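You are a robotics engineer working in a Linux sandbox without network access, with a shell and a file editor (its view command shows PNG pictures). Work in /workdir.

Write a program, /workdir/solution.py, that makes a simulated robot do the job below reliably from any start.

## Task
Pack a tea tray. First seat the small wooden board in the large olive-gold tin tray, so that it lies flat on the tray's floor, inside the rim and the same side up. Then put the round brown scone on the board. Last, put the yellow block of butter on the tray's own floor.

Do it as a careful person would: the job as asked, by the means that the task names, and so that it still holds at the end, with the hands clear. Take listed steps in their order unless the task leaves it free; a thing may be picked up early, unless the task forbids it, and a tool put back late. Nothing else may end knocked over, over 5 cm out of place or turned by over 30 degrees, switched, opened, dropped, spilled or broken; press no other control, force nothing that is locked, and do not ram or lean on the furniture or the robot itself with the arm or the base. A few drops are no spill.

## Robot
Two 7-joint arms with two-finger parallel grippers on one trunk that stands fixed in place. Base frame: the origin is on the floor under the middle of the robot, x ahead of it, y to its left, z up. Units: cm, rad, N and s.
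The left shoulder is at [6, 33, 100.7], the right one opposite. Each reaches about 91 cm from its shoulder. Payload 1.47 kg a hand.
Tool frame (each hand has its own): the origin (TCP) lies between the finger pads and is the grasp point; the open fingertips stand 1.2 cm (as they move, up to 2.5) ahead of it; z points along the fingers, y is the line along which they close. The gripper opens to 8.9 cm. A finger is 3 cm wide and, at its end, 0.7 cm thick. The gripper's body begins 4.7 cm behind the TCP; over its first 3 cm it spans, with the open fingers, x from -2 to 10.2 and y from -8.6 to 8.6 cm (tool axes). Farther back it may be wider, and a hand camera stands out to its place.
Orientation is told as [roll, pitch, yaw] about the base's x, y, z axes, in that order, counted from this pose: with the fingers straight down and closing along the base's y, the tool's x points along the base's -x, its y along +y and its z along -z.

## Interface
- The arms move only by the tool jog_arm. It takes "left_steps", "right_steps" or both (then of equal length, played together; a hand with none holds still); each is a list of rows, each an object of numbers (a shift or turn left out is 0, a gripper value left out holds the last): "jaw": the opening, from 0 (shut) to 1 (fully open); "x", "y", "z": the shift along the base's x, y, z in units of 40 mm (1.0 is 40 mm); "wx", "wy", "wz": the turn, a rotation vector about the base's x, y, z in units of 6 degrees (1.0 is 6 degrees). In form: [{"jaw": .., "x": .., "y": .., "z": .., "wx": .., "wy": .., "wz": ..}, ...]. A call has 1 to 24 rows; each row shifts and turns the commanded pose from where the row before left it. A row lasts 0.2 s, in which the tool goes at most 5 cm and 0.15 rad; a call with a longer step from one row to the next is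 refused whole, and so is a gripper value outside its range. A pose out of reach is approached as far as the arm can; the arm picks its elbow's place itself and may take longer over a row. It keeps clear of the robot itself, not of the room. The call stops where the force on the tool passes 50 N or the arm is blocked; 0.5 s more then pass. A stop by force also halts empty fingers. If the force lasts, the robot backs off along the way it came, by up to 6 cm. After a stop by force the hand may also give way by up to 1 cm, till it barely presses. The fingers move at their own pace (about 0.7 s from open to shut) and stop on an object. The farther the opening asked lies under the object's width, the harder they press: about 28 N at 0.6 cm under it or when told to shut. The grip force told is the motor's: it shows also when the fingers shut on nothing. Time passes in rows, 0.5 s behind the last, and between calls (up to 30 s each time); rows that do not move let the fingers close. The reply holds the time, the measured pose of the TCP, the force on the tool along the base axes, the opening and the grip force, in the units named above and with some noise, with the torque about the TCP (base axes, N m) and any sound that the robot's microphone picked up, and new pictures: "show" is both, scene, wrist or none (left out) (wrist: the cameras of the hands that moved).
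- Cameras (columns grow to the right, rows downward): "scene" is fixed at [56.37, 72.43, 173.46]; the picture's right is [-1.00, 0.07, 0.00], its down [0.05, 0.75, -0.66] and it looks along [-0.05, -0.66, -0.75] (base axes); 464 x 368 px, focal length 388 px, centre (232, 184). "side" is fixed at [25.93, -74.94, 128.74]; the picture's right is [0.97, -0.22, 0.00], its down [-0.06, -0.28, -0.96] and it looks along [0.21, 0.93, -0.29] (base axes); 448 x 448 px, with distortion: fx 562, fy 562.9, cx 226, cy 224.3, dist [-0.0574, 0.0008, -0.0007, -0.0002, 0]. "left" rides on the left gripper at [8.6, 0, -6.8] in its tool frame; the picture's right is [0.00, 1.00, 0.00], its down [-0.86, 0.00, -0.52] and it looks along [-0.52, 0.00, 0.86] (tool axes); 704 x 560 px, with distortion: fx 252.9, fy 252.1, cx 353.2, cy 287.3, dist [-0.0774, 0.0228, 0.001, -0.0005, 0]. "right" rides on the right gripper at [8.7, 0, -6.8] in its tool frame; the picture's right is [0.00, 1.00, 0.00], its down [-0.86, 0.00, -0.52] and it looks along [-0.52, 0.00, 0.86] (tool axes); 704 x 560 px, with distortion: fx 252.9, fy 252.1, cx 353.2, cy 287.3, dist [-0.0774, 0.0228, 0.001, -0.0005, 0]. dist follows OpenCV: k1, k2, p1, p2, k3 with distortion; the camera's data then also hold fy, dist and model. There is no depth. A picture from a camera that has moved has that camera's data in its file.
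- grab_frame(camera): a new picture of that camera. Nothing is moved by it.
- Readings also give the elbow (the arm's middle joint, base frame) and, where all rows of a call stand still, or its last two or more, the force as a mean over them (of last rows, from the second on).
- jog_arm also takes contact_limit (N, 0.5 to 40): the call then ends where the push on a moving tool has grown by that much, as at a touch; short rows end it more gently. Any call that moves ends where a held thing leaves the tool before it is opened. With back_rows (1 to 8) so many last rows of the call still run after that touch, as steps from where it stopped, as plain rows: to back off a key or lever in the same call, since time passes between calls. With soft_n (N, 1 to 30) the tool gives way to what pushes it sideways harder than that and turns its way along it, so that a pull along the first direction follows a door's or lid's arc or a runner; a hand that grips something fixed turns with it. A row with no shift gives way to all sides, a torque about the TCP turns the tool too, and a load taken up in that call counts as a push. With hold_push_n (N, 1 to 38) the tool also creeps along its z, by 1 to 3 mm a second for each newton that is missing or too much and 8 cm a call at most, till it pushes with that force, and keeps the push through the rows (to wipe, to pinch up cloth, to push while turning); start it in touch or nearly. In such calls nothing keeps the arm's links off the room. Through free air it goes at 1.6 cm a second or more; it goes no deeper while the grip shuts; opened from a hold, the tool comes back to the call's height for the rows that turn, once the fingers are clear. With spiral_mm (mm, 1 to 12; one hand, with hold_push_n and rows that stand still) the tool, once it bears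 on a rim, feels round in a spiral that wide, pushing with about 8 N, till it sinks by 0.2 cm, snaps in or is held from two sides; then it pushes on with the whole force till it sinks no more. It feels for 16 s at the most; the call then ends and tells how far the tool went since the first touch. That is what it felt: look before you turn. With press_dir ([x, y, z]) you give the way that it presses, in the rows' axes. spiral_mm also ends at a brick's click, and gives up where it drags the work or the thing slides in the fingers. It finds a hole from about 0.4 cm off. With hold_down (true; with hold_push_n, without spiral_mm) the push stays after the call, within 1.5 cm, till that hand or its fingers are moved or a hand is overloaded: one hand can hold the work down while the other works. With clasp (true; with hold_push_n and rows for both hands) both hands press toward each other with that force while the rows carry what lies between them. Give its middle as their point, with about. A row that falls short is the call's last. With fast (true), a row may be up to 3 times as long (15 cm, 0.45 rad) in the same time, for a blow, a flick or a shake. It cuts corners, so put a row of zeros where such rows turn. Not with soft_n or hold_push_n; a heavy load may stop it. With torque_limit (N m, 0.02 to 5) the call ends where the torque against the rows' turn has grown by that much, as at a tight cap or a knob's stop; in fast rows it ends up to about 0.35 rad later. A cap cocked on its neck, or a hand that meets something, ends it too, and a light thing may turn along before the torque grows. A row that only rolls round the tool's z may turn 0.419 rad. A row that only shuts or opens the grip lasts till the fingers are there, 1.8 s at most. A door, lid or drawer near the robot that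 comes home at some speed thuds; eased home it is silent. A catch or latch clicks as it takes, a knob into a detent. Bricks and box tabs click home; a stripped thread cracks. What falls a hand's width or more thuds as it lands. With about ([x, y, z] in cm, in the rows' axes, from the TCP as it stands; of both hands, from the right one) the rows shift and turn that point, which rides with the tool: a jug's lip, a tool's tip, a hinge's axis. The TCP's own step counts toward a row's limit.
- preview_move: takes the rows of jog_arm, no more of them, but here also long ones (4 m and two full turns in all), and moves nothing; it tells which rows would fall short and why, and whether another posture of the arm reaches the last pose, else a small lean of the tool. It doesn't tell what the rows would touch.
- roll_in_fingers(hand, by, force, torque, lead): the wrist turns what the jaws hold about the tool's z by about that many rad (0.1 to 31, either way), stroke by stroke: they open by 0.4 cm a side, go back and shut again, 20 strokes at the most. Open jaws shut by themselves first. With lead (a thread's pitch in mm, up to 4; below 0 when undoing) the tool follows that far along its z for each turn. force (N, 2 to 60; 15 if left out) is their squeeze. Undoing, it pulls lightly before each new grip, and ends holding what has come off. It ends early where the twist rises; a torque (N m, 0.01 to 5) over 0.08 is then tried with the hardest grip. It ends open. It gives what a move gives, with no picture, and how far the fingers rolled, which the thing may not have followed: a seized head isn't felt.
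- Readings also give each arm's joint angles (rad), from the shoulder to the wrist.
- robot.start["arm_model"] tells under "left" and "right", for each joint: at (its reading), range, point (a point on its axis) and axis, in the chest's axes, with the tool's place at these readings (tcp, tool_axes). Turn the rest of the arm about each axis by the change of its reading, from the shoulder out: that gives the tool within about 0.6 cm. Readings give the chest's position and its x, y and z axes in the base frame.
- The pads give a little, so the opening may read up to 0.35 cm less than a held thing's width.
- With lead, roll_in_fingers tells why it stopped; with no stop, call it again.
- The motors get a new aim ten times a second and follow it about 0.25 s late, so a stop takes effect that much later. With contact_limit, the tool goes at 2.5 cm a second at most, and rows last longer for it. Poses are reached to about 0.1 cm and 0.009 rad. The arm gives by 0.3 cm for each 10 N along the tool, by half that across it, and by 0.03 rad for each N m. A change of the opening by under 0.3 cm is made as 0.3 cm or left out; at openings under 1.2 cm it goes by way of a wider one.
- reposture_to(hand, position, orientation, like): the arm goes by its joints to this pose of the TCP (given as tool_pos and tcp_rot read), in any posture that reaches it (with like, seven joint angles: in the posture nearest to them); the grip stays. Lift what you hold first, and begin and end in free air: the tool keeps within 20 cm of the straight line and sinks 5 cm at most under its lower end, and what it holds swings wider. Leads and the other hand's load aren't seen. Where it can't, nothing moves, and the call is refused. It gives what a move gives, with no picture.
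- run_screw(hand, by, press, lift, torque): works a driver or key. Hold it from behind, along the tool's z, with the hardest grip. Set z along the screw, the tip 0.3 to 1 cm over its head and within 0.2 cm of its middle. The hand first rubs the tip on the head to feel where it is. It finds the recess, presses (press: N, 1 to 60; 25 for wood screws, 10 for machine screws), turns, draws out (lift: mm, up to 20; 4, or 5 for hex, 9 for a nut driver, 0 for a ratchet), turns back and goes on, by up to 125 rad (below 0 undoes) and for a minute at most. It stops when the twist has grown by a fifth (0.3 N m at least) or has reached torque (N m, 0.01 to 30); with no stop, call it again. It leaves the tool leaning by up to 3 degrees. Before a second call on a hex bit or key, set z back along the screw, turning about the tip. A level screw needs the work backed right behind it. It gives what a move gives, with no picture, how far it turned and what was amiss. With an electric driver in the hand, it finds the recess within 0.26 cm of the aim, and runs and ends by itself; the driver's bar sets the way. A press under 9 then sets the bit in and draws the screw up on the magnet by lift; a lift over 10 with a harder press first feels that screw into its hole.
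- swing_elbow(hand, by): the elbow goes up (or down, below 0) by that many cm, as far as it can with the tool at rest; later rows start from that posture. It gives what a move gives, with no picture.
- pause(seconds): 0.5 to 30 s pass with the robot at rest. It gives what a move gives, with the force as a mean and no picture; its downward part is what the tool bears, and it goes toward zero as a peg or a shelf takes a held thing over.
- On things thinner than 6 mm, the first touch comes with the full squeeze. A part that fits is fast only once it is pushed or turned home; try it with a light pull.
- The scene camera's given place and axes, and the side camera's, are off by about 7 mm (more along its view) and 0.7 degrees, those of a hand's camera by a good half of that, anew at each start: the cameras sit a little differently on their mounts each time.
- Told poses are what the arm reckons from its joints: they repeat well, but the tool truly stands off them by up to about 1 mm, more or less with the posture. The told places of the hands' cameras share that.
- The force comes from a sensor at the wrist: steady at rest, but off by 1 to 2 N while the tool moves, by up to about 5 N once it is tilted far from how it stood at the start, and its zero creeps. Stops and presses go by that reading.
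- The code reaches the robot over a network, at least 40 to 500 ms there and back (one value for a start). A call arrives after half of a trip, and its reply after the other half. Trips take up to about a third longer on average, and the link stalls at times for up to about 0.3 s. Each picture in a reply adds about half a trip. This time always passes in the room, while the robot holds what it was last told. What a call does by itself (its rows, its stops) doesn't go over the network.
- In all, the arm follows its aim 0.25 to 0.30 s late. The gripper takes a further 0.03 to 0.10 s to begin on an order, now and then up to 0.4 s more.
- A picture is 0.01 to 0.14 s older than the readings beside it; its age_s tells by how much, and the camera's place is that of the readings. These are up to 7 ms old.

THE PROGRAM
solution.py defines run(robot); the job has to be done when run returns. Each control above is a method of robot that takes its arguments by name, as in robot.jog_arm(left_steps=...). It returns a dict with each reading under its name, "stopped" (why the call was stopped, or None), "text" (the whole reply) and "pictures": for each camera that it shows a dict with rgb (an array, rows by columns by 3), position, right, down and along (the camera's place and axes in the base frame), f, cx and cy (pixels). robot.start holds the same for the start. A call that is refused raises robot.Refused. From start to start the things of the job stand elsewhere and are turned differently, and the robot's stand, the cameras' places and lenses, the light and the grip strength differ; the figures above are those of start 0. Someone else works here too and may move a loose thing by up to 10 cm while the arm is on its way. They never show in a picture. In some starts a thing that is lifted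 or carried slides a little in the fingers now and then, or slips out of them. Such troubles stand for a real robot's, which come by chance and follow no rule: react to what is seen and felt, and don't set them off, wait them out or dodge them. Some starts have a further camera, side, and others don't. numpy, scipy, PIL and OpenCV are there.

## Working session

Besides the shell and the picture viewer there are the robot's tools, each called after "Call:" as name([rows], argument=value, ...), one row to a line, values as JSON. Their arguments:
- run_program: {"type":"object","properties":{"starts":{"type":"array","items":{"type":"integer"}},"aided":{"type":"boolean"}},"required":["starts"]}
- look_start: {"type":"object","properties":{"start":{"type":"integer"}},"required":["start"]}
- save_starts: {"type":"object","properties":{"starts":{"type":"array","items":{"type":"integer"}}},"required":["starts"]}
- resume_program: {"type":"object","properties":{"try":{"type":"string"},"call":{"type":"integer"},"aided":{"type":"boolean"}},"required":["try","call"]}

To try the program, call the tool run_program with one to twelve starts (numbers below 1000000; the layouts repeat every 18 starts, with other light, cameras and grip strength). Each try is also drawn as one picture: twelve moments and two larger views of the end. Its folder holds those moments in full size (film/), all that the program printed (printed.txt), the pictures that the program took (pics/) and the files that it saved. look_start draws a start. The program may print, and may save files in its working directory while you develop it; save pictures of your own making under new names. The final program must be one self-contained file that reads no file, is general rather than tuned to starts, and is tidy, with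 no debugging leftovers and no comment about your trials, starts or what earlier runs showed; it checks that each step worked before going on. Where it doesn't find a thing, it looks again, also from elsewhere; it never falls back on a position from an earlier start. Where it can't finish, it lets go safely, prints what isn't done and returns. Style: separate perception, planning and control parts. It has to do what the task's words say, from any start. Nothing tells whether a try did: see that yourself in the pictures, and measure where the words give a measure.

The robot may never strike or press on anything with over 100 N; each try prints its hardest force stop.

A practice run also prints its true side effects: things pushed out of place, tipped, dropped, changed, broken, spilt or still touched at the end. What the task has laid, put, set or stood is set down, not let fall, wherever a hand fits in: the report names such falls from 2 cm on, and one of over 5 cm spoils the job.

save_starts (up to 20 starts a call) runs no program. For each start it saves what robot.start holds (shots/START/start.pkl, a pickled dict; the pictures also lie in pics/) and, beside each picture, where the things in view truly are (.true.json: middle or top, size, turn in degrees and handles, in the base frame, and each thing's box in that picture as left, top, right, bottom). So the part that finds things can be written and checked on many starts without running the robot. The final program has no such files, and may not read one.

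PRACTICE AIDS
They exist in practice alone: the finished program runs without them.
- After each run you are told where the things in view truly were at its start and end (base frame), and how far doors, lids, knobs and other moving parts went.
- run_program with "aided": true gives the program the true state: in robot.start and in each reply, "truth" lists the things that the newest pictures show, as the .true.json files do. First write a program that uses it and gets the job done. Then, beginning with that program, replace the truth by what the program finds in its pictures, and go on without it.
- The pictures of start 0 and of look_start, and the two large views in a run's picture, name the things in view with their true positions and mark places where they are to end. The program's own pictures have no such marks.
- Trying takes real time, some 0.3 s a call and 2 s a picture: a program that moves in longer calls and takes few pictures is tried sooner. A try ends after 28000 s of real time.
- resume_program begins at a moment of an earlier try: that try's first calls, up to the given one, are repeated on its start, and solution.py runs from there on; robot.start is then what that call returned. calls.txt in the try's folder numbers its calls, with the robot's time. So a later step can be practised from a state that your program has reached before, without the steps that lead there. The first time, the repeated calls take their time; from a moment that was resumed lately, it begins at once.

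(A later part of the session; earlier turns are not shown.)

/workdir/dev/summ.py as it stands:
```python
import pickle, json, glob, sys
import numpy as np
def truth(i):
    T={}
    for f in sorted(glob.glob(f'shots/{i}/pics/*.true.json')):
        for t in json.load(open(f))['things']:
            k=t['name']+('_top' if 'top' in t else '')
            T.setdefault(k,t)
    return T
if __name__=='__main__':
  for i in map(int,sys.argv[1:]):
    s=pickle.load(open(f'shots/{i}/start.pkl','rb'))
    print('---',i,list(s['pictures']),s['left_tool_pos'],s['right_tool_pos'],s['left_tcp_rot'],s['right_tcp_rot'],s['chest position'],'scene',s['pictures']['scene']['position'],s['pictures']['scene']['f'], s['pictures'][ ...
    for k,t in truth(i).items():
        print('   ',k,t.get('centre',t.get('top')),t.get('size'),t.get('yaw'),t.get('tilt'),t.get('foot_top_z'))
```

View /workdir/dev/scenes0.png

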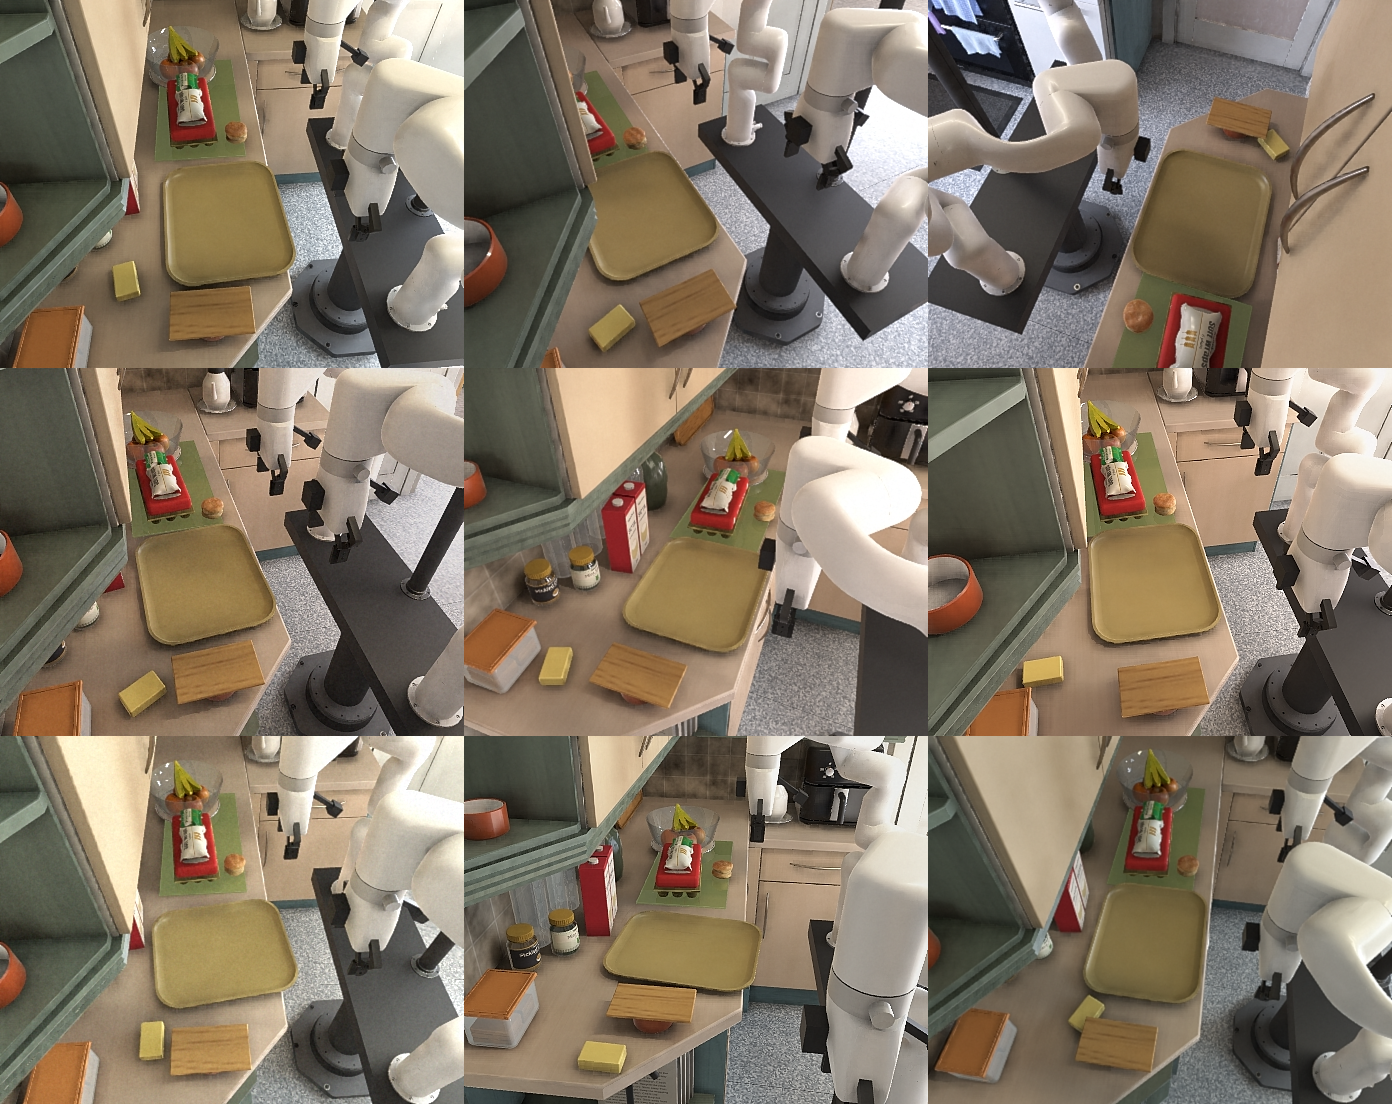

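View /workdir/dev/scenes1.png

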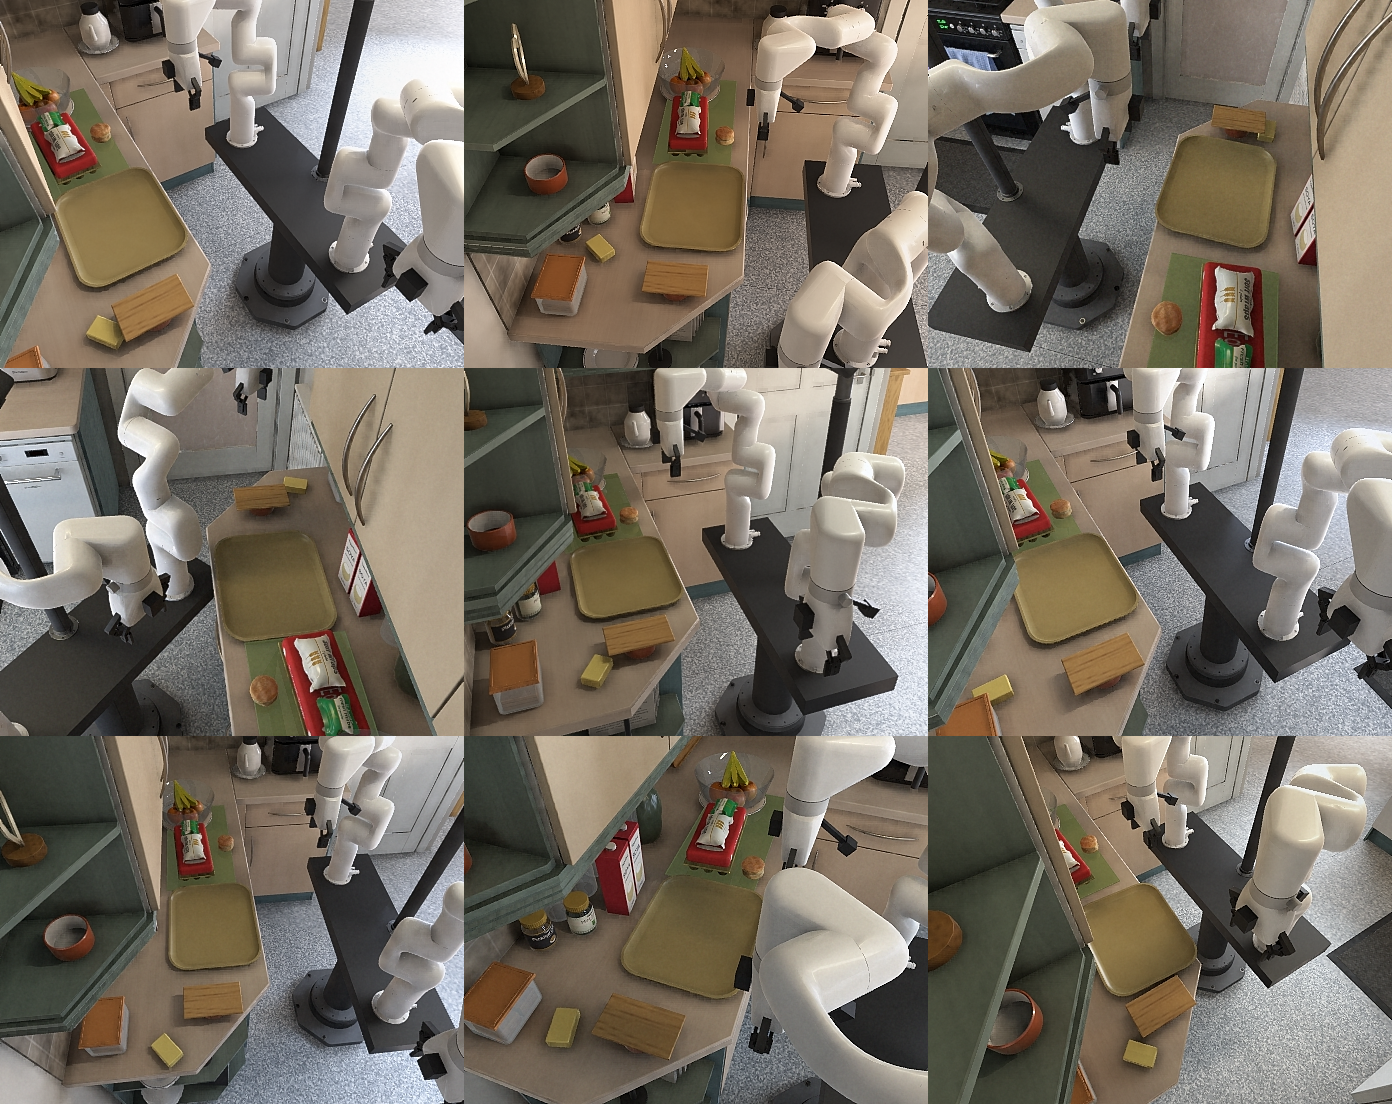

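```bash
cd /workdir; python3 -c "
from PIL import Image
W=Image.new('RGB',(528*3,420*2))
for j,(i,c) in enumerate([(4,'left'),(11,'left'),(12,'left'),(9,'left'),(9,'right'),(12,'right')]):
    W.paste(Image.open(f'shots/{i}/pics/000_{c}.png').resize((528,420),Image.LANCZOS),(528*(j%3),420*(j//3)))
W.save('dev/a.png')
W=Image.new('RGB',(448*3,448*2))
for j,i in enumerate([1,4,7,12,15,17]):
    W.paste(Image.open(f'shots/{i}/pics/000_side.png').resize((448,448)),(448*(j%3),448*(j//3)))
W.save('dev/b.png')
"; for i in 1 4 7 12 15 17; do cat shots/$i/pics/000_side.json | cut -c1-150; echo; done
```

```text
{"position": [28.16, -76.88, 141.18], "right": [0.9836, -0.1806, 0.0], "down": [-0.0783, -0.4265, -0.9011], "along": [0.1628, 0.8863, -0.4336], "f": 5

{"position": [88.57, 125.35, 127.67], "right": [-0.9656, 0.2602, 0.0], "down": [0.0507, 0.1883, -0.9808], "along": [-0.2552, -0.947, -0.195], "f": 562

{"position": [-31.9, 69.03, 147.19], "right": [-0.5778, -0.8162, 0.0], "down": [-0.2955, 0.2092, -0.9322], "along": [0.7608, -0.5386, -0.362], "f": 31

{"position": [79.49, -34.51, 142.88], "right": [0.7711, 0.6367, 0.0], "down": [0.2836, -0.3435, -0.8953], "along": [-0.57, 0.6904, -0.4454], "f": 519.

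{"position": [63.17, 142.29, 164.6], "right": [-0.9936, 0.1126, 0.0], "down": [0.048, 0.4241, -0.9043], "along": [-0.1018, -0.8986, -0.4268], "f": 562

{"position": [60.06, 101.33, 122.12], "right": [-0.9968, 0.0804, 0.0], "down": [0.0189, 0.234, -0.972], "along": [-0.0782, -0.9689, -0.2348], "f": 562
```

View /workdir/dev/a.png

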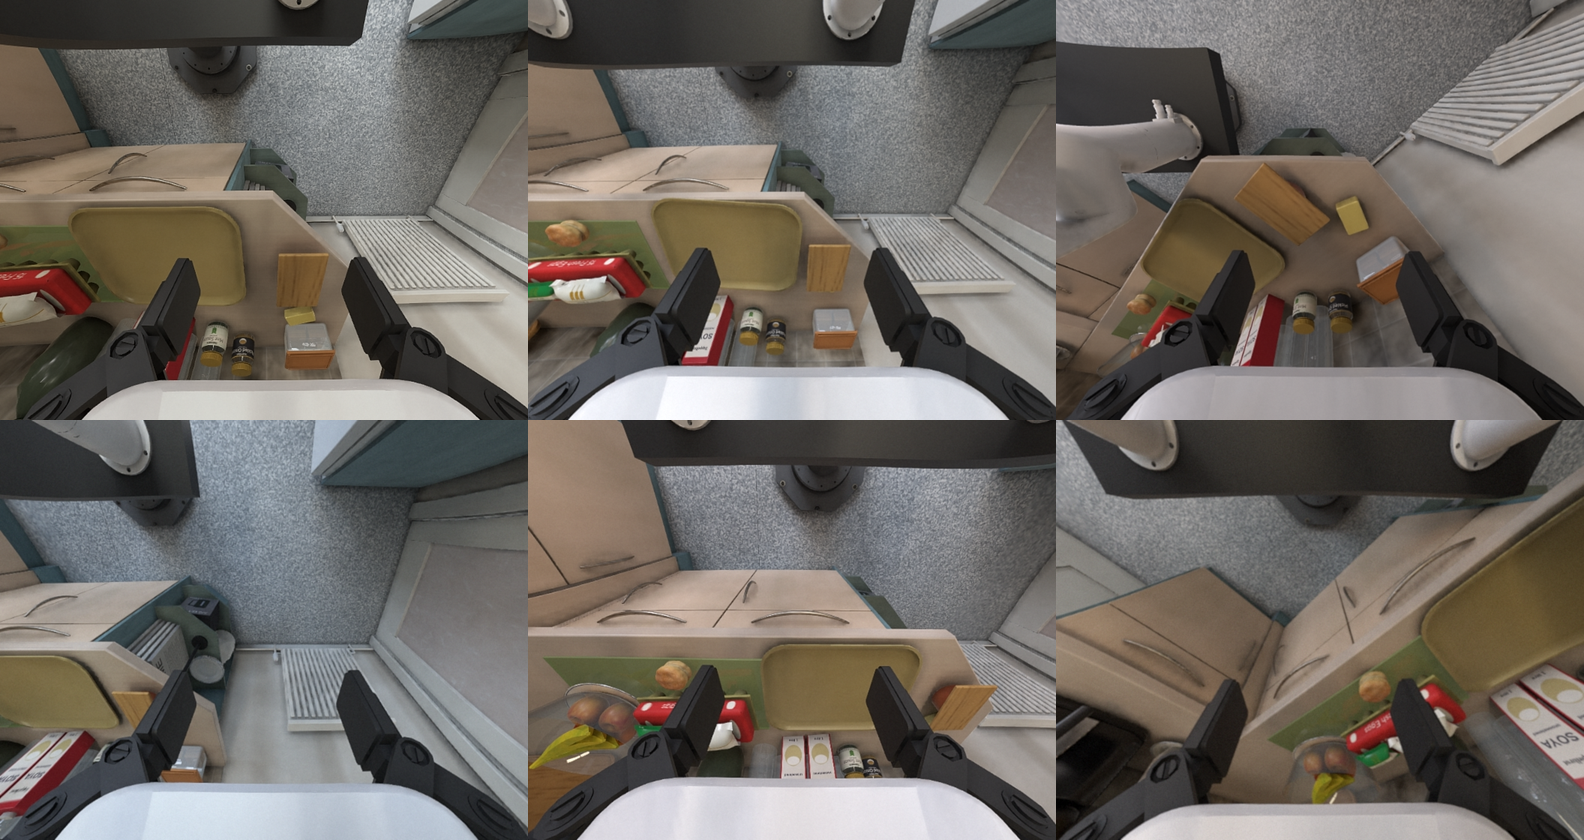

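View /workdir/dev/b.png

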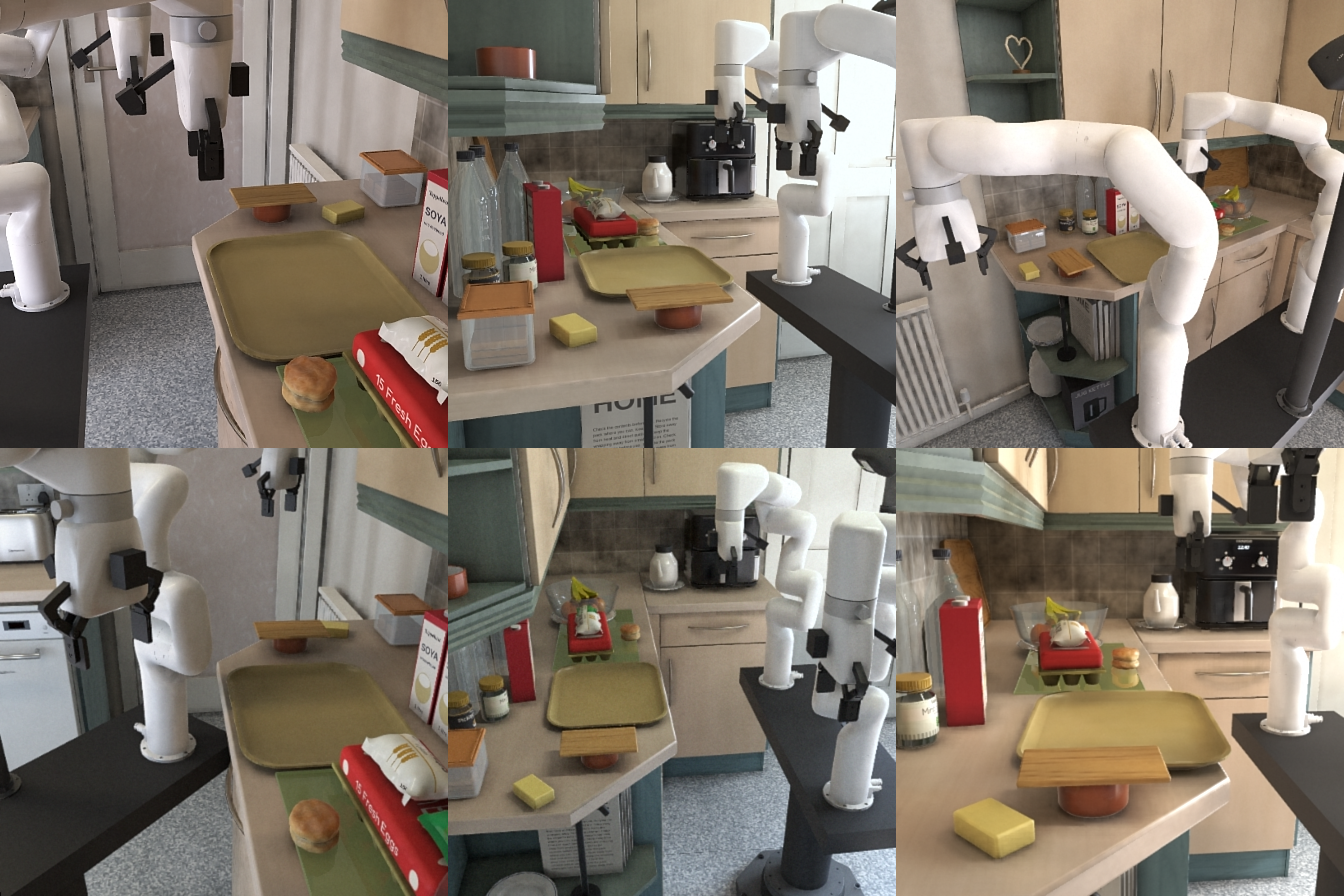

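```bash
cd /workdir; cat > dev/lib.py <<'E'
import pickle, json, glob, sys, cv2
import numpy as np
sys.path.insert(0,'/workdir/dev')
from summ import truth
def load(i): return pickle.load(open(f'/workdir/shots/{i}/start.pkl','rb'))
def proj(p,P):
    P=np.asarray(P,float); d=P-np.asarray(p['position'])
    z=d@np.asarray(p['along']); x=d@np.asarray(p['right'])/z; y=d@np.asarray(p['down'])/z
    if 'dist' in p:
        k1,k2,p1,p2,k3=p['dist']; r2=x*x+y*y; g=1+k1*r2+k2*r2*r2+k3*r2**3
        x,y=x*g+2*p1*x*y+p2*(r2+2*x*x), y*g+p1*(r2+2*y*y)+2*p2*x*y
    return np.stack([p['f']*x+p['cx'],p.get('fy',p['f'])*y+p['cy']],-1)
def ray(p,uv):
    K=np.array([[p['f'],0,p['cx']],[0,p.get('fy',p['f']),p['cy']],[0,0,1.]])
    xy=cv2.undistortPoints(np.array(uv,float).reshape(-1,1,2),K,np.array(p.get('dist',[0]*5),float)).reshape(-1,2)
    return xy[:,:1]*np.asarray(p['right'])+xy[:,1:]*np.asarray(p['down'])+np.asarray(p['along'])
def onz(p,uv,z):
    r=ray(p,uv); o=np.asarray(p['position']); return o+r*((z-o[2])/r[:,2:])
def Kframe(i):
    b=truth(i)['narrow pine board']; a=np.radians(b['yaw']+90)
    R=np.array([[np.cos(a),-np.sin(a),0],[np.sin(a),np.cos(a),0],[0,0,1]]); return R,np.array([*b['centre'][:2],0])
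def tri(obs):
    A=np.zeros((3,3));b=np.zeros(3)
    for i,c,uv in obs:
        p=load(i)['pictures'][c]; R,t=Kframe(i); r=R.T@ray(p,[uv])[0]; r/=np.linalg.norm(r); o=R.T@(p['position']-t)
        M=np.eye(3)-np.outer(r,r); A+=M; b+=M@o
    return np.linalg.solve(A,b)
E
python3 - <<'E'
import sys; sys.path.insert(0,'dev')
from lib import *
from PIL import Image
# orthophoto on counter plane in K frame from several
ims=[]
for i,c in [(10,'scene'),(12,'left'),(4,'left')]:
    p=load(i)['pictures'][c]; R,t=Kframe(i)
    xs=np.arange(45,-25,-0.2); ys=np.arange(30,-90,-0.2)
    X,Y=np.meshgrid(xs,ys,indexing='ij'); P=np.stack([X,Y,np.full_like(X,91)],-1)@R.T+t
    uv=proj(p,P).astype(np.float32)
    im=cv2.remap(p['rgb'],uv[...,0],uv[...,1],cv2.INTER_CUBIC)
    for x in range(-20,45,10):
        r=int((45-x)/0.2); im[r,::4]=255; cv2.putText(im,str(x),(0,r),0,0.4,(255,255,0))
    for y in range(-80,30,10):
        r=int((30-y)/0.2); im[::4,r]=255; cv2.putText(im,str(y),(r,10),0,0.4,(255,255,0))
    ims.append(im)
Image.fromarray(np.vstack([np.hstack(ims[:2]),np.hstack([ims[2],ims[2]*0])])).save('dev/a.png')
print('cab corner',tri([(4,'side',(604-448,130)),(15,'side',(522-448,585-448)),(17,'side',(930-896,488-448))]))
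print(tri([(1,'side',(342,58)),(12,'side',(358,508-448))]))
E
```

```text
cab corner [ 14.57247862  -4.46948045 128.0488451 ]
[ 20.57528529  18.51074555 121.33820334]
```

View /workdir/dev/a.png

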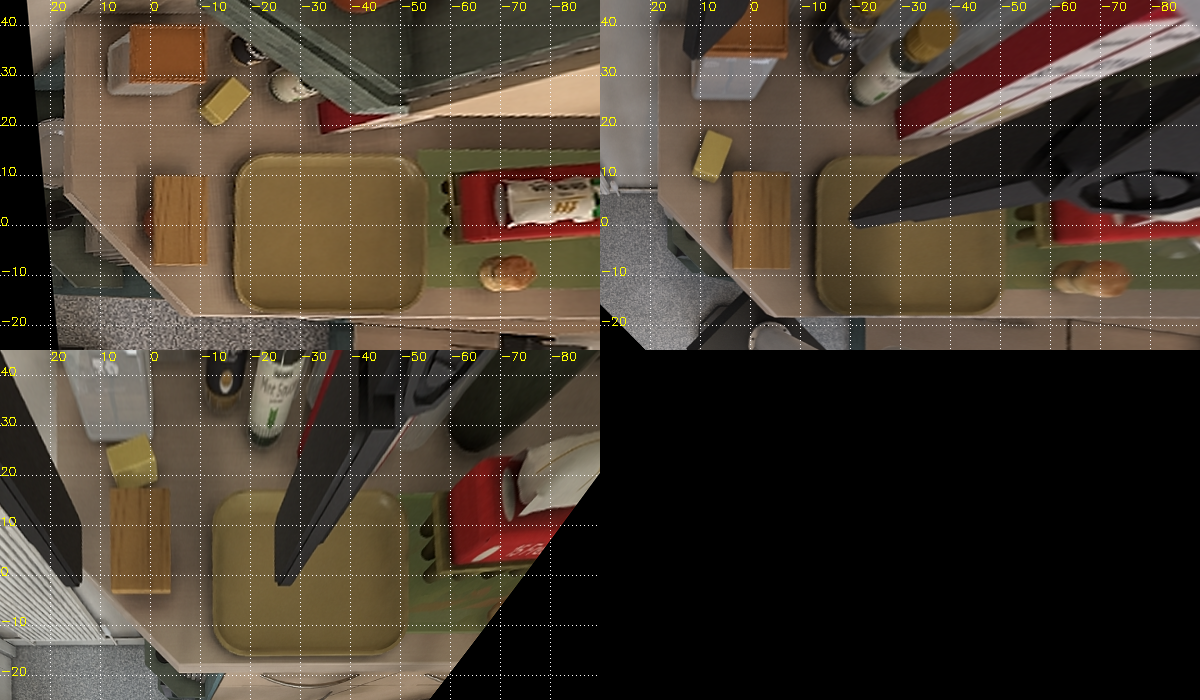

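```bash
cd /workdir; cat > dev/crop.py <<'E'
import cv2, numpy as np
from PIL import Image
def crop(rgb,x0,y0,w,h,s=3,step=20):
    im=cv2.resize(np.ascontiguousarray(rgb[y0:y0+h,x0:x0+w]),None,fx=s,fy=s,interpolation=cv2.INTER_CUBIC)
    for x in range((x0//step+1)*step,x0+w,step):
        u=int((x-x0+.5)*s); im[::6,u]=(255,255,0); cv2.putText(im,str(x),(u,10),0,0.35,(255,0,255))
    for y in range((y0//step+1)*step,y0+h,step):
        v=int((y-y0+.5)*s); im[v,::6]=(255,255,0); cv2.putText(im,str(y),(0,v),0,0.35,(255,0,255))
    return im
def sheet(ims,n,f='/workdir/dev/a.png'):
    h=max(i.shape[0] for i in ims); w=max(i.shape[1] for i in ims)
    W=np.zeros((h*((len(ims)+n-1)//n),w*n,3),np.uint8)
    for j,i in enumerate(ims): W[h*(j//n):h*(j//n)+i.shape[0],w*(j%n):w*(j%n)+i.shape[1]]=i
    Image.fromarray(W).save(f)
E
python3 - <<'E'
import sys; sys.path.insert(0,'dev')
from lib import *; from crop import *
g=lambda i,c: load(i)['pictures'][c]['rgb']
sheet([crop(g(4,'side'),0,20,200,150,2.4),crop(g(17,'side'),0,0,200,150,2.4),crop(g(15,'side'),0,60,200,150,2.4),crop(g(10,'scene'),0,130,200,150,2.4),crop(g(0,'side'),248,0,200,150,2.4),crop(g(7,'side'),30,20,200,150,2.4)],3)
E
```

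```text
(no output)
```

View /workdir/dev/a.png

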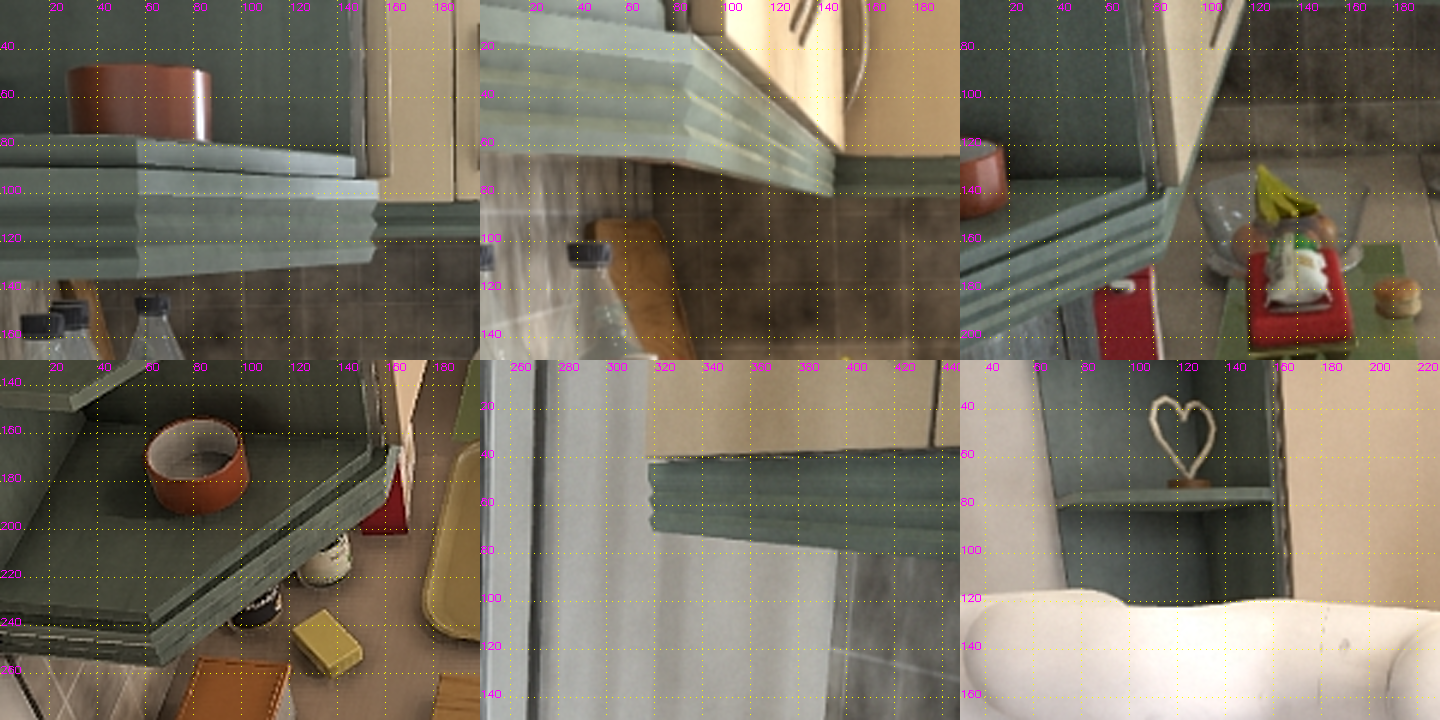

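```bash
cd /workdir; python3 - <<'E'
import sys; sys.path.insert(0,'dev')
from lib import *; from crop import *
print('front corner bottom',tri([(4,'side',(155,128)),(17,'side',(84,68)),(15,'side',(85,167)),(0,'side',(318,70))]))
print('front corner top',tri([(4,'side',(156,96)),(17,'side',(87,15)),(0,'side',(317,42)),(10,'scene',(165,166))]))
print('back corner bottom',tri([(4,'side',(56,136)),(10,'scene',(66,257))]))
print('far bottom',tri([(17,'side',(146,81)),(4,'side',(157,118))]))
# gripper outlines
ims=[]
def hand(i,c,side,axis,off=0):
    s=load(i); p=s['pictures'][c]; T=np.array(s[side+'_tool_pos'])
    a=np.arange(-15,15,0.075); z=np.arange(40,-5,-0.075)
    Z,A=np.meshgrid(z,a,indexing='ij')
    P=T+np.stack([-A*(axis==0)-off*(axis==1),A*(axis==1)+off*(axis==0),Z],-1)
    uv=proj(p,P).astype(np.float32); im=cv2.remap(p['rgb'],uv[...,0],uv[...,1],cv2.INTER_CUBIC)
    for x in range(-15,15,5):
        u=int((x+15)/0.075); im[::4,u]=(255,0,0); cv2.putText(im,str(x),(u,10),0,0.4,(255,0,255))
    for y in range(0,40,5):
        v=int((40-y)/0.075); im[v,::4]=(255,0,0); cv2.putText(im,str(y),(0,v),0,0.4,(255,0,255))
    return im
sheet([hand(4,'side','left',0),hand(1,'side','right',0),hand(7,'side','left',1),hand(12,'side','right',1)],4)
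E
```

```text
front corner bottom [ 12.22744587  -4.35357214 125.39291918]
front corner top [ 11.37672257  -7.53686593 131.01648952]
back corner bottom [ 28.0860898   15.14295907 124.90498725]
far bottom [  7.48732654 -35.57571731 124.95647578]
```

View /workdir/dev/a.png

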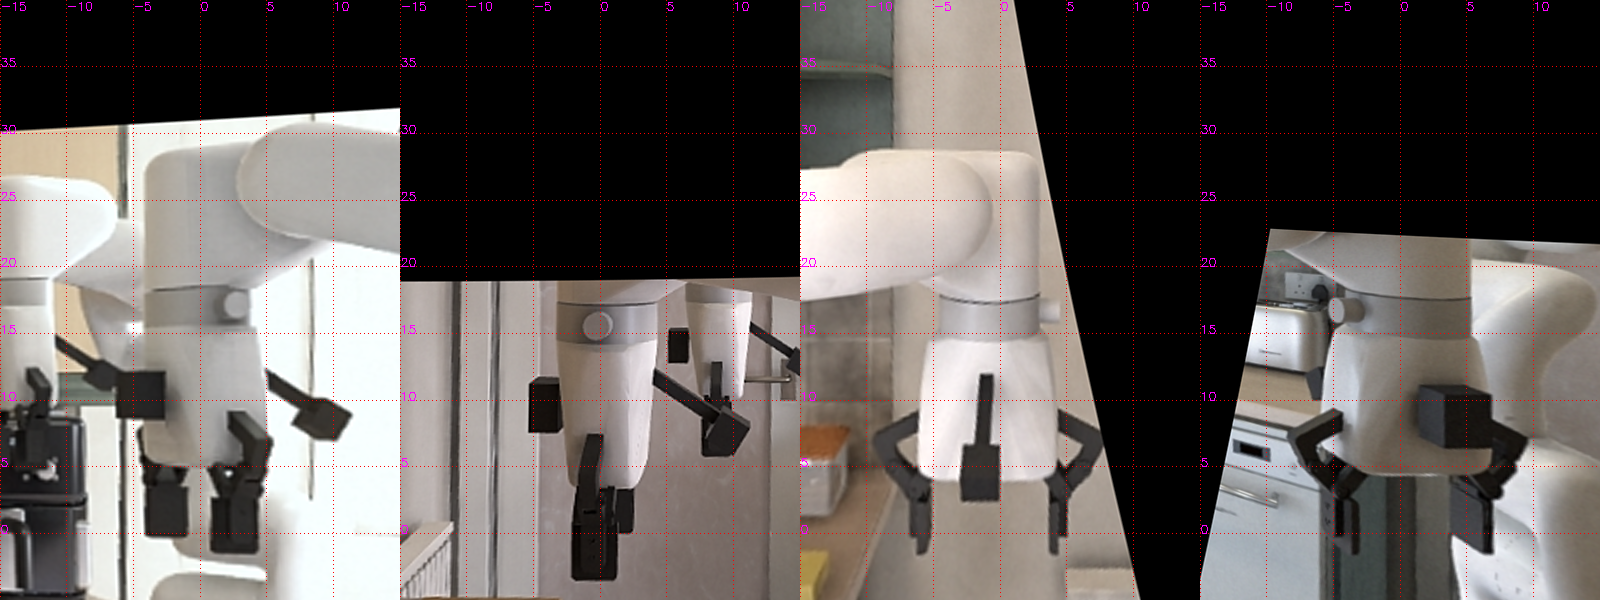

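```bash
cd /workdir; cat > dev/base.py <<'E'
import numpy as np, pickle
from scipy.spatial.transform import Rotation as Rot
R0=np.diag([-1.,1,-1])
def unit(v):
    v=np.asarray(v,float); return v/np.linalg.norm(v)
def frame(z,x):
    z=unit(z); x=unit(np.asarray(x,float)-z*np.dot(x,z)); return np.stack([x,np.cross(z,x),z],1)
class Hand:
    def __init__(s,robot,side):
        s.robot=robot; s.side=side; s.r=robot.start; s.log=[]
    @property
    def p(s): return np.array(s.r[s.side+'_tool_pos'])
    @property
    def R(s): return Rot.from_euler('xyz',s.r[s.side+'_tcp_rot']).as_matrix()@R0
    @property
    def q(s): return np.array(s.r[s.side+'_joint angles'])
    def show(s,tag):
        r=s.r;k=s.side
        print(tag,'t',r['time'],'p',r[k+'_tool_pos'],'rot',r[k+'_tcp_rot'],'F',r[k+'_wrist_force'],'T',r[k+'_torque'],'w',r[k+'_width'],'g',r[k+'_finger_force'],'q',r[k+'_joint angles'],r['stopped'] or '')
    def jog(s,rows,tag='',**kw):
        s.r=s.robot.jog_arm(**{s.side+'_steps':rows},**kw); s.show(tag); return s.r
    def path(s,poses,step=3.5,turn=0.12,tag='',**kw):
        p,R=s.p,s.R; rows=[]
        for P,Q,*j in poses:
            Q=R if Q is None else Q
            d=np.asarray(P,float)-p; w=Rot.from_matrix(Q@R.T).as_rotvec()
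            n=int(max(1,np.ceil(np.linalg.norm(d)/step),np.ceil(np.linalg.norm(w)/turn)))
            for k in range(n):
                row=dict(zip(['x','y','z','wx','wy','wz'],map(float,[*(d/n/4),*(np.degrees(w)/n/6)])))
                if j and j[0] is not None: row['jaw']=float(np.clip(j[0]/8.9,0,1))
                rows.append(row)
            p,R=np.asarray(P,float),Q
        show=kw.pop('show',None)
        while rows:
            k=dict(kw)
            if show and len(rows)<=24: k['show']=show
            s.jog(rows[:24],tag,**k); rows=rows[24:]
            if s.r['stopped']: break
        return s.r
    def jaw(s,w,n=1,**kw): return s.jog([{'jaw':float(np.clip(w/8.9,0,1))}]*n,'jaw %.2f'%w,**kw)
def thing(r,name):
    for t in r['truth']:
        if t['name']==name and 'centre' in t: return t
E
cat dev/base.py > solution.py; cat >> solution.py <<'E'
def run(robot):
    print(type(robot.start['truth']), str(robot.start['truth'])[:300])
    H=Hand(robot,'right'); L=Hand(robot,'left')
    sc=np.array(thing(robot.start,'scone')['centre'])
    H.path([(sc+[-3,0,16],None)],tag='above',show='wrist')
    print(H.r['text'])
    H.path([(sc+[0,0,7],None)],tag='above',show='wrist')
    H.path([(sc+[0,0,0.2],None)],tag='at',show='wrist')
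    for w in [7.8,7.45,7.1,6.75,6.4,6.05]:
        H.jaw(w,2)
        if H.r['right_finger_force']>3.5: break
    print(H.r['text'])
    H.path([(sc+[0,0,3],None)],step=1,tag='lift',show='wrist')
    print(thing(H.r,'scone'))
    H.r=robot.pause(seconds=1); H.show('pause')
    H.path([(sc+[0,0,-.5],None)],step=.3,tag='down',contact_limit=2)
    print(H.r['text'])
    H.jaw(8.9); H.path([(sc+[-10,0,20],None)],tag='up')
    b=np.array(thing(robot.start,'narrow pine board')['centre'])
    L.r=H.r
    th=np.radians(15)
    for sgn in (1,-1):
        Q=frame([np.cos(th),0,-np.sin(th)],[0,sgn,0]); P=b+[-15,0,3]
        w=np.degrees(Rot.from_matrix(Q@L.R.T).as_rotvec())/6; d=(P-L.p)/4
        print(sgn,robot.preview_move(left_steps=[dict(zip(['x','y','z','wx','wy','wz'],map(float,[*d,*w])))]))
E
```

```text
(no output)
```

Call:
run_program(starts=[1], aided=true)

```text
start 1: the program ran to its end; ended at 23 s after 16 calls; force stops 0; side effects: none; picture: runs/002_start1/film.png
truly, at the start (base frame, cm): narrow pine board middle [58.0, 29.0, 95.9], turned -90.0 degrees; tin tray top [56.0, -2.0, 91.4], turned 0.0 degrees; scone middle [48.0, -26.5, 94.0], turned 170.0 degrees; block of butter middle [72.9, 24.8, 92.3], turned 17.0 degrees; tin tray middle [56.0, -2.0, 91.9], turned 0.0 degrees; bag of wraps middle [61.2, -32.9, 101.1]; ramekin middle [58.0, 29.0, 93.3], turned -90.0 degrees; red egg box middle [61.5, -37.0, 95.4], turned -86.0 degrees; soya carton middle [79.0, -4.5, 101.4], turned -82.0 degrees
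truly, at the end (base frame, cm): narrow pine board middle [58.0, 29.0, 95.9], turned -90.0 degrees; tin tray top [56.0, -2.0, 91.4], turned 0.0 degrees; scone middle [48.0, -26.4, 94.0], turned 171.0 degrees; block of butter middle [72.9, 24.8, 92.3], turned 17.0 degrees; bag of wraps middle [61.2, -32.9, 101.1]; red egg box middle [61.5, -37.0, 95.4], turned -86.0 degrees; bag of herbs middle [62.0, -45.6, 100.6]; green glass board middle [59.0, -46.5, 91.3], turned -90.0 degrees; tin tray middle [56.0, -2.0, 91.9], turned 0.0 degrees; ramekin middle [58.0, 29.0, 93.3], turned -90.0 degrees; red apple middle [61.9, -59.1, 95.8], turned 54.0 degrees
truly, parts that move: pan unit drawer slides from 0 (shut) to 370 (open) mm: 0 at the start, 0 to 0 on the way, 0 at the end; corner unit drawer slides from 0 (shut) to 370 (open) mm: 0 at the start, 0 to 0 on the way, 0 at the end
tter', 'centre': [72.9, 24.8, 92.3], 'size': [8.0, 5.0, 2.7], 'yaw': 17.0, 'tilt': 0, 'foot_top_z': [91.0, 93.7]}, {'name': 'bag of wraps', 'centre': [61.2, -32.9, 101.1], 'corners': [[65.8, -39.4, 99.9], [65.2, -26.0, 99.5], [56.5, -26.5, 100.0], [57.5, -39.6, 100.4]], 'top_z': 103.8}, {'name': 'red egg box', 'centre': [61.5, -37.0, 95.4], 'size': [29.0, 14.0, 7.6], 'yaw': -86.0, 'tilt': 0, 'foot_top_z': [91.6, 99.2]}, {'name': 'bag of herbs', 'centre': [62.0, -45.6, 100.6], 'corners': [[65.6, -49.9, 100.6], [65.4, -41.2, 100.6], [58.4, -41.3, 100.1], [58.6, -50.1, 100.1]], 'top_z': 102.3}, {'name': 'green glass board', 'centre': [59.0, -46.5, 91.3], 'size': [53.0, 27.0, 0.6], 'yaw': -90.0, 'tilt': 0, 'foot_top_z': [91.0, 91.6]}, {'name': 'tin tray', 'centre': [56.0, -2.0, 91.9], 'size': [30.0, 36.0, 1.8], 'yaw': 0.0, 'tilt': 0, 'foot_top_z': [91.0, 92.8]}, {'name': 'ramekin', 'centre': [58.0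, 29.0, 93.3], 'size': [8.6, 8.4, 4.5], 'yaw': -90.0, 'tilt': 0, 'foot_top_z': [91.0, 95.5]}], 'pictures': {}}
-1 {'stopped': None, 'text': 'every row is in reach', 'every row is in reach': '', 'truth': [{'name': 'narrow pine board', 'centre': [58.0, 29.0, 95.9], 'size': [10.0, 17.0, 0.8], 'yaw': -90.0, 'tilt': 0, 'foot_top_z': [95.5, 96.3]}, {'name': 'tin tray', 'top': [56.0, -2.0, 91.4], 'size': [27.0, 33.0], 'yaw': 0.0}, {'name': 'scone', 'centre': [48.0, -26.4, 94.0], 'size': [6.9, 6.8, 4.8], 'yaw': 171.0, 'tilt': 0, 'foot_top_z': [91.6, 96.4]}, {'name': 'block of butter', 'centre': [72.9, 24.8, 92.3], 'size': [8.0, 5.0, 2.7], 'yaw': 17.0, 'tilt': 0, 'foot_top_z': [91.0, 93.7]}, {'name': 'bag of wraps', 'centre': [61.2, -32.9, 101.1], 'corners': [[65.8, -39.4, 99.9], [65.2, -26.0, 99.5], [56.5, -26.5, 100.0], [57.5, -39.6, 100.4]], 'top_z': 103.8}, {'name': 'red egg box', 'centre': [61.5, -37.0, 95.4], 'size': [29.0, 14.0, 7.6], 'yaw': -86.0, 'tilt': 0, 'foot_top_z': [91.6, 99.2]}, {'name': 'bag of herbs', 'centre': [62.0, -45.6, 100.6], 'corners': [[65.6, -49.9, 100.6], [65.4, -41.2, 100.6], [58.4, -41.3, 100.1], [58.6, -50.1, 100.1]], 'top_z': 102.3}, {'name': 'green glass board', 'centre': [59.0, -46.5, 91.3], 'size': [53.0, 27.0, 0.6], 'yaw': -90.0, 'tilt': 0, 'foot_top_z': [91.0, 91.6]}, {'name': 'tin tray', 'centre': [56.0, -2.0, 91.9], 'size': [30.0, 36.0, 1.8], 'yaw': 0.0, 'tilt': 0, 'foot_top_z': [91.0, 92.8]}, {'name': 'ramekin', 'centre': [58.0, 29.0, 93.3], 'size': [8.6, 8.4, 4.5], 'yaw': -90.0, 'tilt': 0, 'foot_top_z': [91.0, 95.5]}], 'pictures': {}}
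```

```bash
cd /workdir; ls runs/002_start1 runs/002_start1/pics runs/002_start1/film; cut -c1-330 runs/002_start1/printed.txt | grep -v '^left_\|^chest'; head -c 600 runs/002_start1/calls.txt
```

```text
runs/002_start1:
calls.txt
film
film.png
pics
printed.txt
solution.py

runs/002_start1/film:
00_0s.png
01_0s.png
02_6s.png
03_6s.png
04_6s.png
05_13s.png
06_13s.png
07_19s.png
08_19s.png
09_19s.png
10_23s.png
11_23s.png

runs/002_start1/pics:
000_left.json
000_left.png
000_right.json
000_right.png
000_scene.json
000_scene.png
000_side.json
000_side.png
001_right.json
001_right.png
002_right.json
002_right.png
003_right.json
003_right.png
012_right.json
012_right.png
<class 'list'> [{'name': 'narrow pine board', 'centre': [58.0, 29.0, 95.9], 'size': [10.0, 17.0, 0.8], 'yaw': -90.0, 'tilt': 0, 'foot_top_z': [95.5, 96.3]}, {'name': 'tin tray', 'top': [56.0, -2.0, 91.4], 'size': [27.0, 33.0], 'yaw': 0.0}, {'name': 'scone', 'centre': [48.0, -26.5, 94.0], 'size': [6.9, 6.8, 4.8], '
above t 1.9 p [45.01, -26.51, 109.94] rot [0.0, 0.0, 0.0] F [0.1, -0.3, -0.1] T [0.04, 0.02, 0.0] w 8.88 g 0.0 q [0.538, -0.291, -0.311, 1.944, -0.087, 1.475, -2.896] 
time: 1.9
right_tool_pos: [45.01, -26.51, 109.94]
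right_tcp_rot: [0.0, 0.0, 0.0]
right_wrist_force: [0.1, -0.3, -0.1]
right_torque: [0.04, 0.02, 0.0]
right_width: 8.88
right_finger_force: 0.0
right_joint angles: [0.538, -0.291, -0.311, 1.944, -0.087, 1.475, -2.896]
right_elbow: [3.69, -36.19, 130.18]
right joints allow a turn about the tool's z of: [6.109, -0.175]
above t 3.5 p [47.99, -26.55, 101.05] rot [-0.002, 0.0, 0.0] F [-0.4, -0.2, 0.6] T [0.02, -0.05, 0.0] w 8.88 g 0.0 q [0.527, -0.185, -0.346, 2.101, -0.068, 1.215, -2.932] 
at t 4.8 p [48.02, -26.45, 94.18] rot [-0.002, 0.0, -0.002] F [0.2, -0.1, 0.0] T [0.02, 0.03, 0.01] w 8.88 g 0.1 q [0.52, -0.124, -0.354, 2.244, -0.052, 1.016, -2.944] 
jaw 7.80 t 6.3 p [48.01, -26.42, 94.18] rot [-0.002, 0.0, 0.0] F [0.2, -0.1, 0.0] T [0.01, 0.02, 0.01] w 7.8 g 0.1 q [0.52, -0.126, -0.353, 2.246, -0.052, 1.014, -2.944] 
jaw 7.45 t 7.5 p [48.01, -26.42, 94.18] rot [-0.002, 0.0, 0.0] F [0.3, -0.1, 0.0] T [0.01, 0.05, 0.0] w 7.4 g 0.0 q [0.52, -0.126, -0.353, 2.246, -0.052, 1.014, -2.944] 
jaw 7.10 t 8.7 p [48.01, -26.42, 94.18] rot [-0.002, 0.0, 0.0] F [0.3, -0.2, 0.1] T [0.04, 0.04, 0.01] w 7.08 g 0.0 q [0.52, -0.126, -0.353, 2.246, -0.052, 1.014, -2.944] 
jaw 6.75 t 10.0 p [48.02, -26.43, 94.18] rot [-0.002, 0.0, 0.0] F [0.3, -0.3, 0.1] T [-0.01, 0.02, 0.01] w 6.68 g 0.4 q [0.52, -0.126, -0.353, 2.246, -0.052, 1.014, -2.944] 
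jaw 6.40 t 11.2 p [48.02, -26.41, 94.22] rot [-0.002, 0.0, 0.0] F [0.2, 0.3, 1.0] T [0.0, 0.02, 0.01] w 6.36 g 1.5 q [0.52, -0.127, -0.353, 2.246, -0.054, 1.014, -2.943] 
jaw 6.05 t 12.8 p [47.99, -26.4, 94.23] rot [-0.002, 0.0, 0.0] F [0.0, 0.2, 0.9] T [-0.02, 0.01, 0.01] w 6.12 g 1.5 q [0.52, -0.127, -0.353, 2.246, -0.054, 1.016, -2.943] 
time: 12.8
right_tool_pos: [47.99, -26.4, 94.23]
right_tcp_rot: [-0.002, 0.0, 0.0]
right_wrist_force: [0.0, 0.2, 0.9]
right_mean force: [0.28, 0.3, 0.83]
right_torque: [-0.02, 0.01, 0.01]
right_width: 6.12
right_finger_force: 1.5
right_joint angles: [0.52, -0.127, -0.353, 2.246, -0.054, 1.016, -2.943]
right_elbow: [7.89, -34.0, 130.41]
right joints allow a turn about the tool's z of: [5.934, -0.175]
lift t 14.1 p [48.0, -26.51, 96.95] rot [-0.002, -0.002, 0.0] F [0.5, -0.3, -0.9] T [0.05, 0.06, 0.0] w 6.08 g 1.1 q [0.518, -0.157, -0.346, 2.196, -0.061, 1.094, -2.937] 
{'name': 'scone', 'centre': [47.9, -26.4, 96.7], 'size': [6.9, 6.8, 4.8], 'yaw': 171.0, 'tilt': 0, 'foot_top_z': [94.3, 99.1]}
pause t 16.1 p [47.99, -26.51, 96.93] rot [-0.002, 0.0, 0.0] F [0.4, -0.3, -1.1] T [0.06, 0.06, 0.0] w 6.08 g 1.6 q [0.518, -0.157, -0.347, 2.196, -0.061, 1.094, -2.937] 
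down t 19.2 p [48.01, -26.5, 94.15] rot [-0.002, 0.0, 0.0] F [0.1, -0.5, -0.7] T [0.07, 0.01, 0.0] w 6.12 g 1.9 q [0.515, -0.126, -0.349, 2.246, -0.052, 1.014, -2.946] stopped in row 11 (right hand): the force on the tool changed by as much as was asked; the commanded pose now lies on the row's line, as far along as the tool got
time: 19.2
right_tool_pos: [48.01, -26.5, 94.15]
right_tcp_rot: [-0.002, 0.0, 0.0]
right_wrist_force: [0.1, -0.5, -0.7]
right_torque: [0.07, 0.01, 0.0]
right_width: 6.12
right_finger_force: 1.9
right_joint angles: [0.515, -0.126, -0.349, 2.246, -0.052, 1.014, -2.946]
right_elbow: [7.9, -34.0, 130.39]
right joints allow a turn about the tool's z of: [5.934, 0.0]
stopped in row 11 (right hand): the force on the tool changed by as much as was asked; the commanded pose now lies on the row's line, as far along as the tool got
jaw 8.90 t 20.4 p [48.03, -26.5, 94.19] rot [-0.002, 0.0, 0.0] F [0.2, -0.5, -0.1] T [0.07, 0.03, 0.0] w 8.88 g 0.1 q [0.515, -0.126, -0.349, 2.246, -0.052, 1.014, -2.946] 
up t 22.6 p [37.95, -26.53, 113.99] rot [-0.002, -0.004, 0.0] F [0.7, -0.1, -0.3] T [0.03, 0.1, 0.0] w 8.88 g 0.1 q [0.52, -0.496, -0.222, 1.997, -0.106, 1.628, -2.822] 
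1 {'stopped': None, 'text': 'every row is in reach', 'every row is in reach': '', 'truth': [{'name': 'narrow pine board', 'centre': [58.0, 29.0, 95.9], 'size': [10.0, 17.0, 0.8], 'yaw': -90.0, 'tilt': 0, 'foot_top_z': [95.5, 96.3]}, {'name': 'tin tray', 'top': [56.0, -2.0, 91.4], 'size': [27.0, 33.0], 'yaw': 0.0}, {'name': 'scon
-1 {'stopped': None, 'text': 'every row is in reach', 'every row is in reach': '', 'truth': [{'name': 'narrow pine board', 'centre': [58.0, 29.0, 95.9], 'size': [10.0, 17.0, 0.8], 'yaw': -90.0, 'tilt': 0, 'foot_top_z': [95.5, 96.3]}, {'name': 'tin tray', 'top': [56.0, -2.0, 91.4], 'size': [27.0, 33.0], 'yaw': 0.0}, {'name': 'sco
1 1.9 s jog_arm
2 3.5 s jog_arm
3 4.8 s jog_arm
4 6.3 s jog_arm
5 7.5 s jog_arm
6 8.7 s jog_arm
7 10.0 s jog_arm
8 11.2 s jog_arm
9 12.8 s jog_arm
10 14.1 s jog_arm
11 16.1 s pause
12 19.2 s jog_arm
13 20.4 s jog_arm
14 22.6 s jog_arm
15 22.9 s preview_move
16 23.2 s preview_move
```

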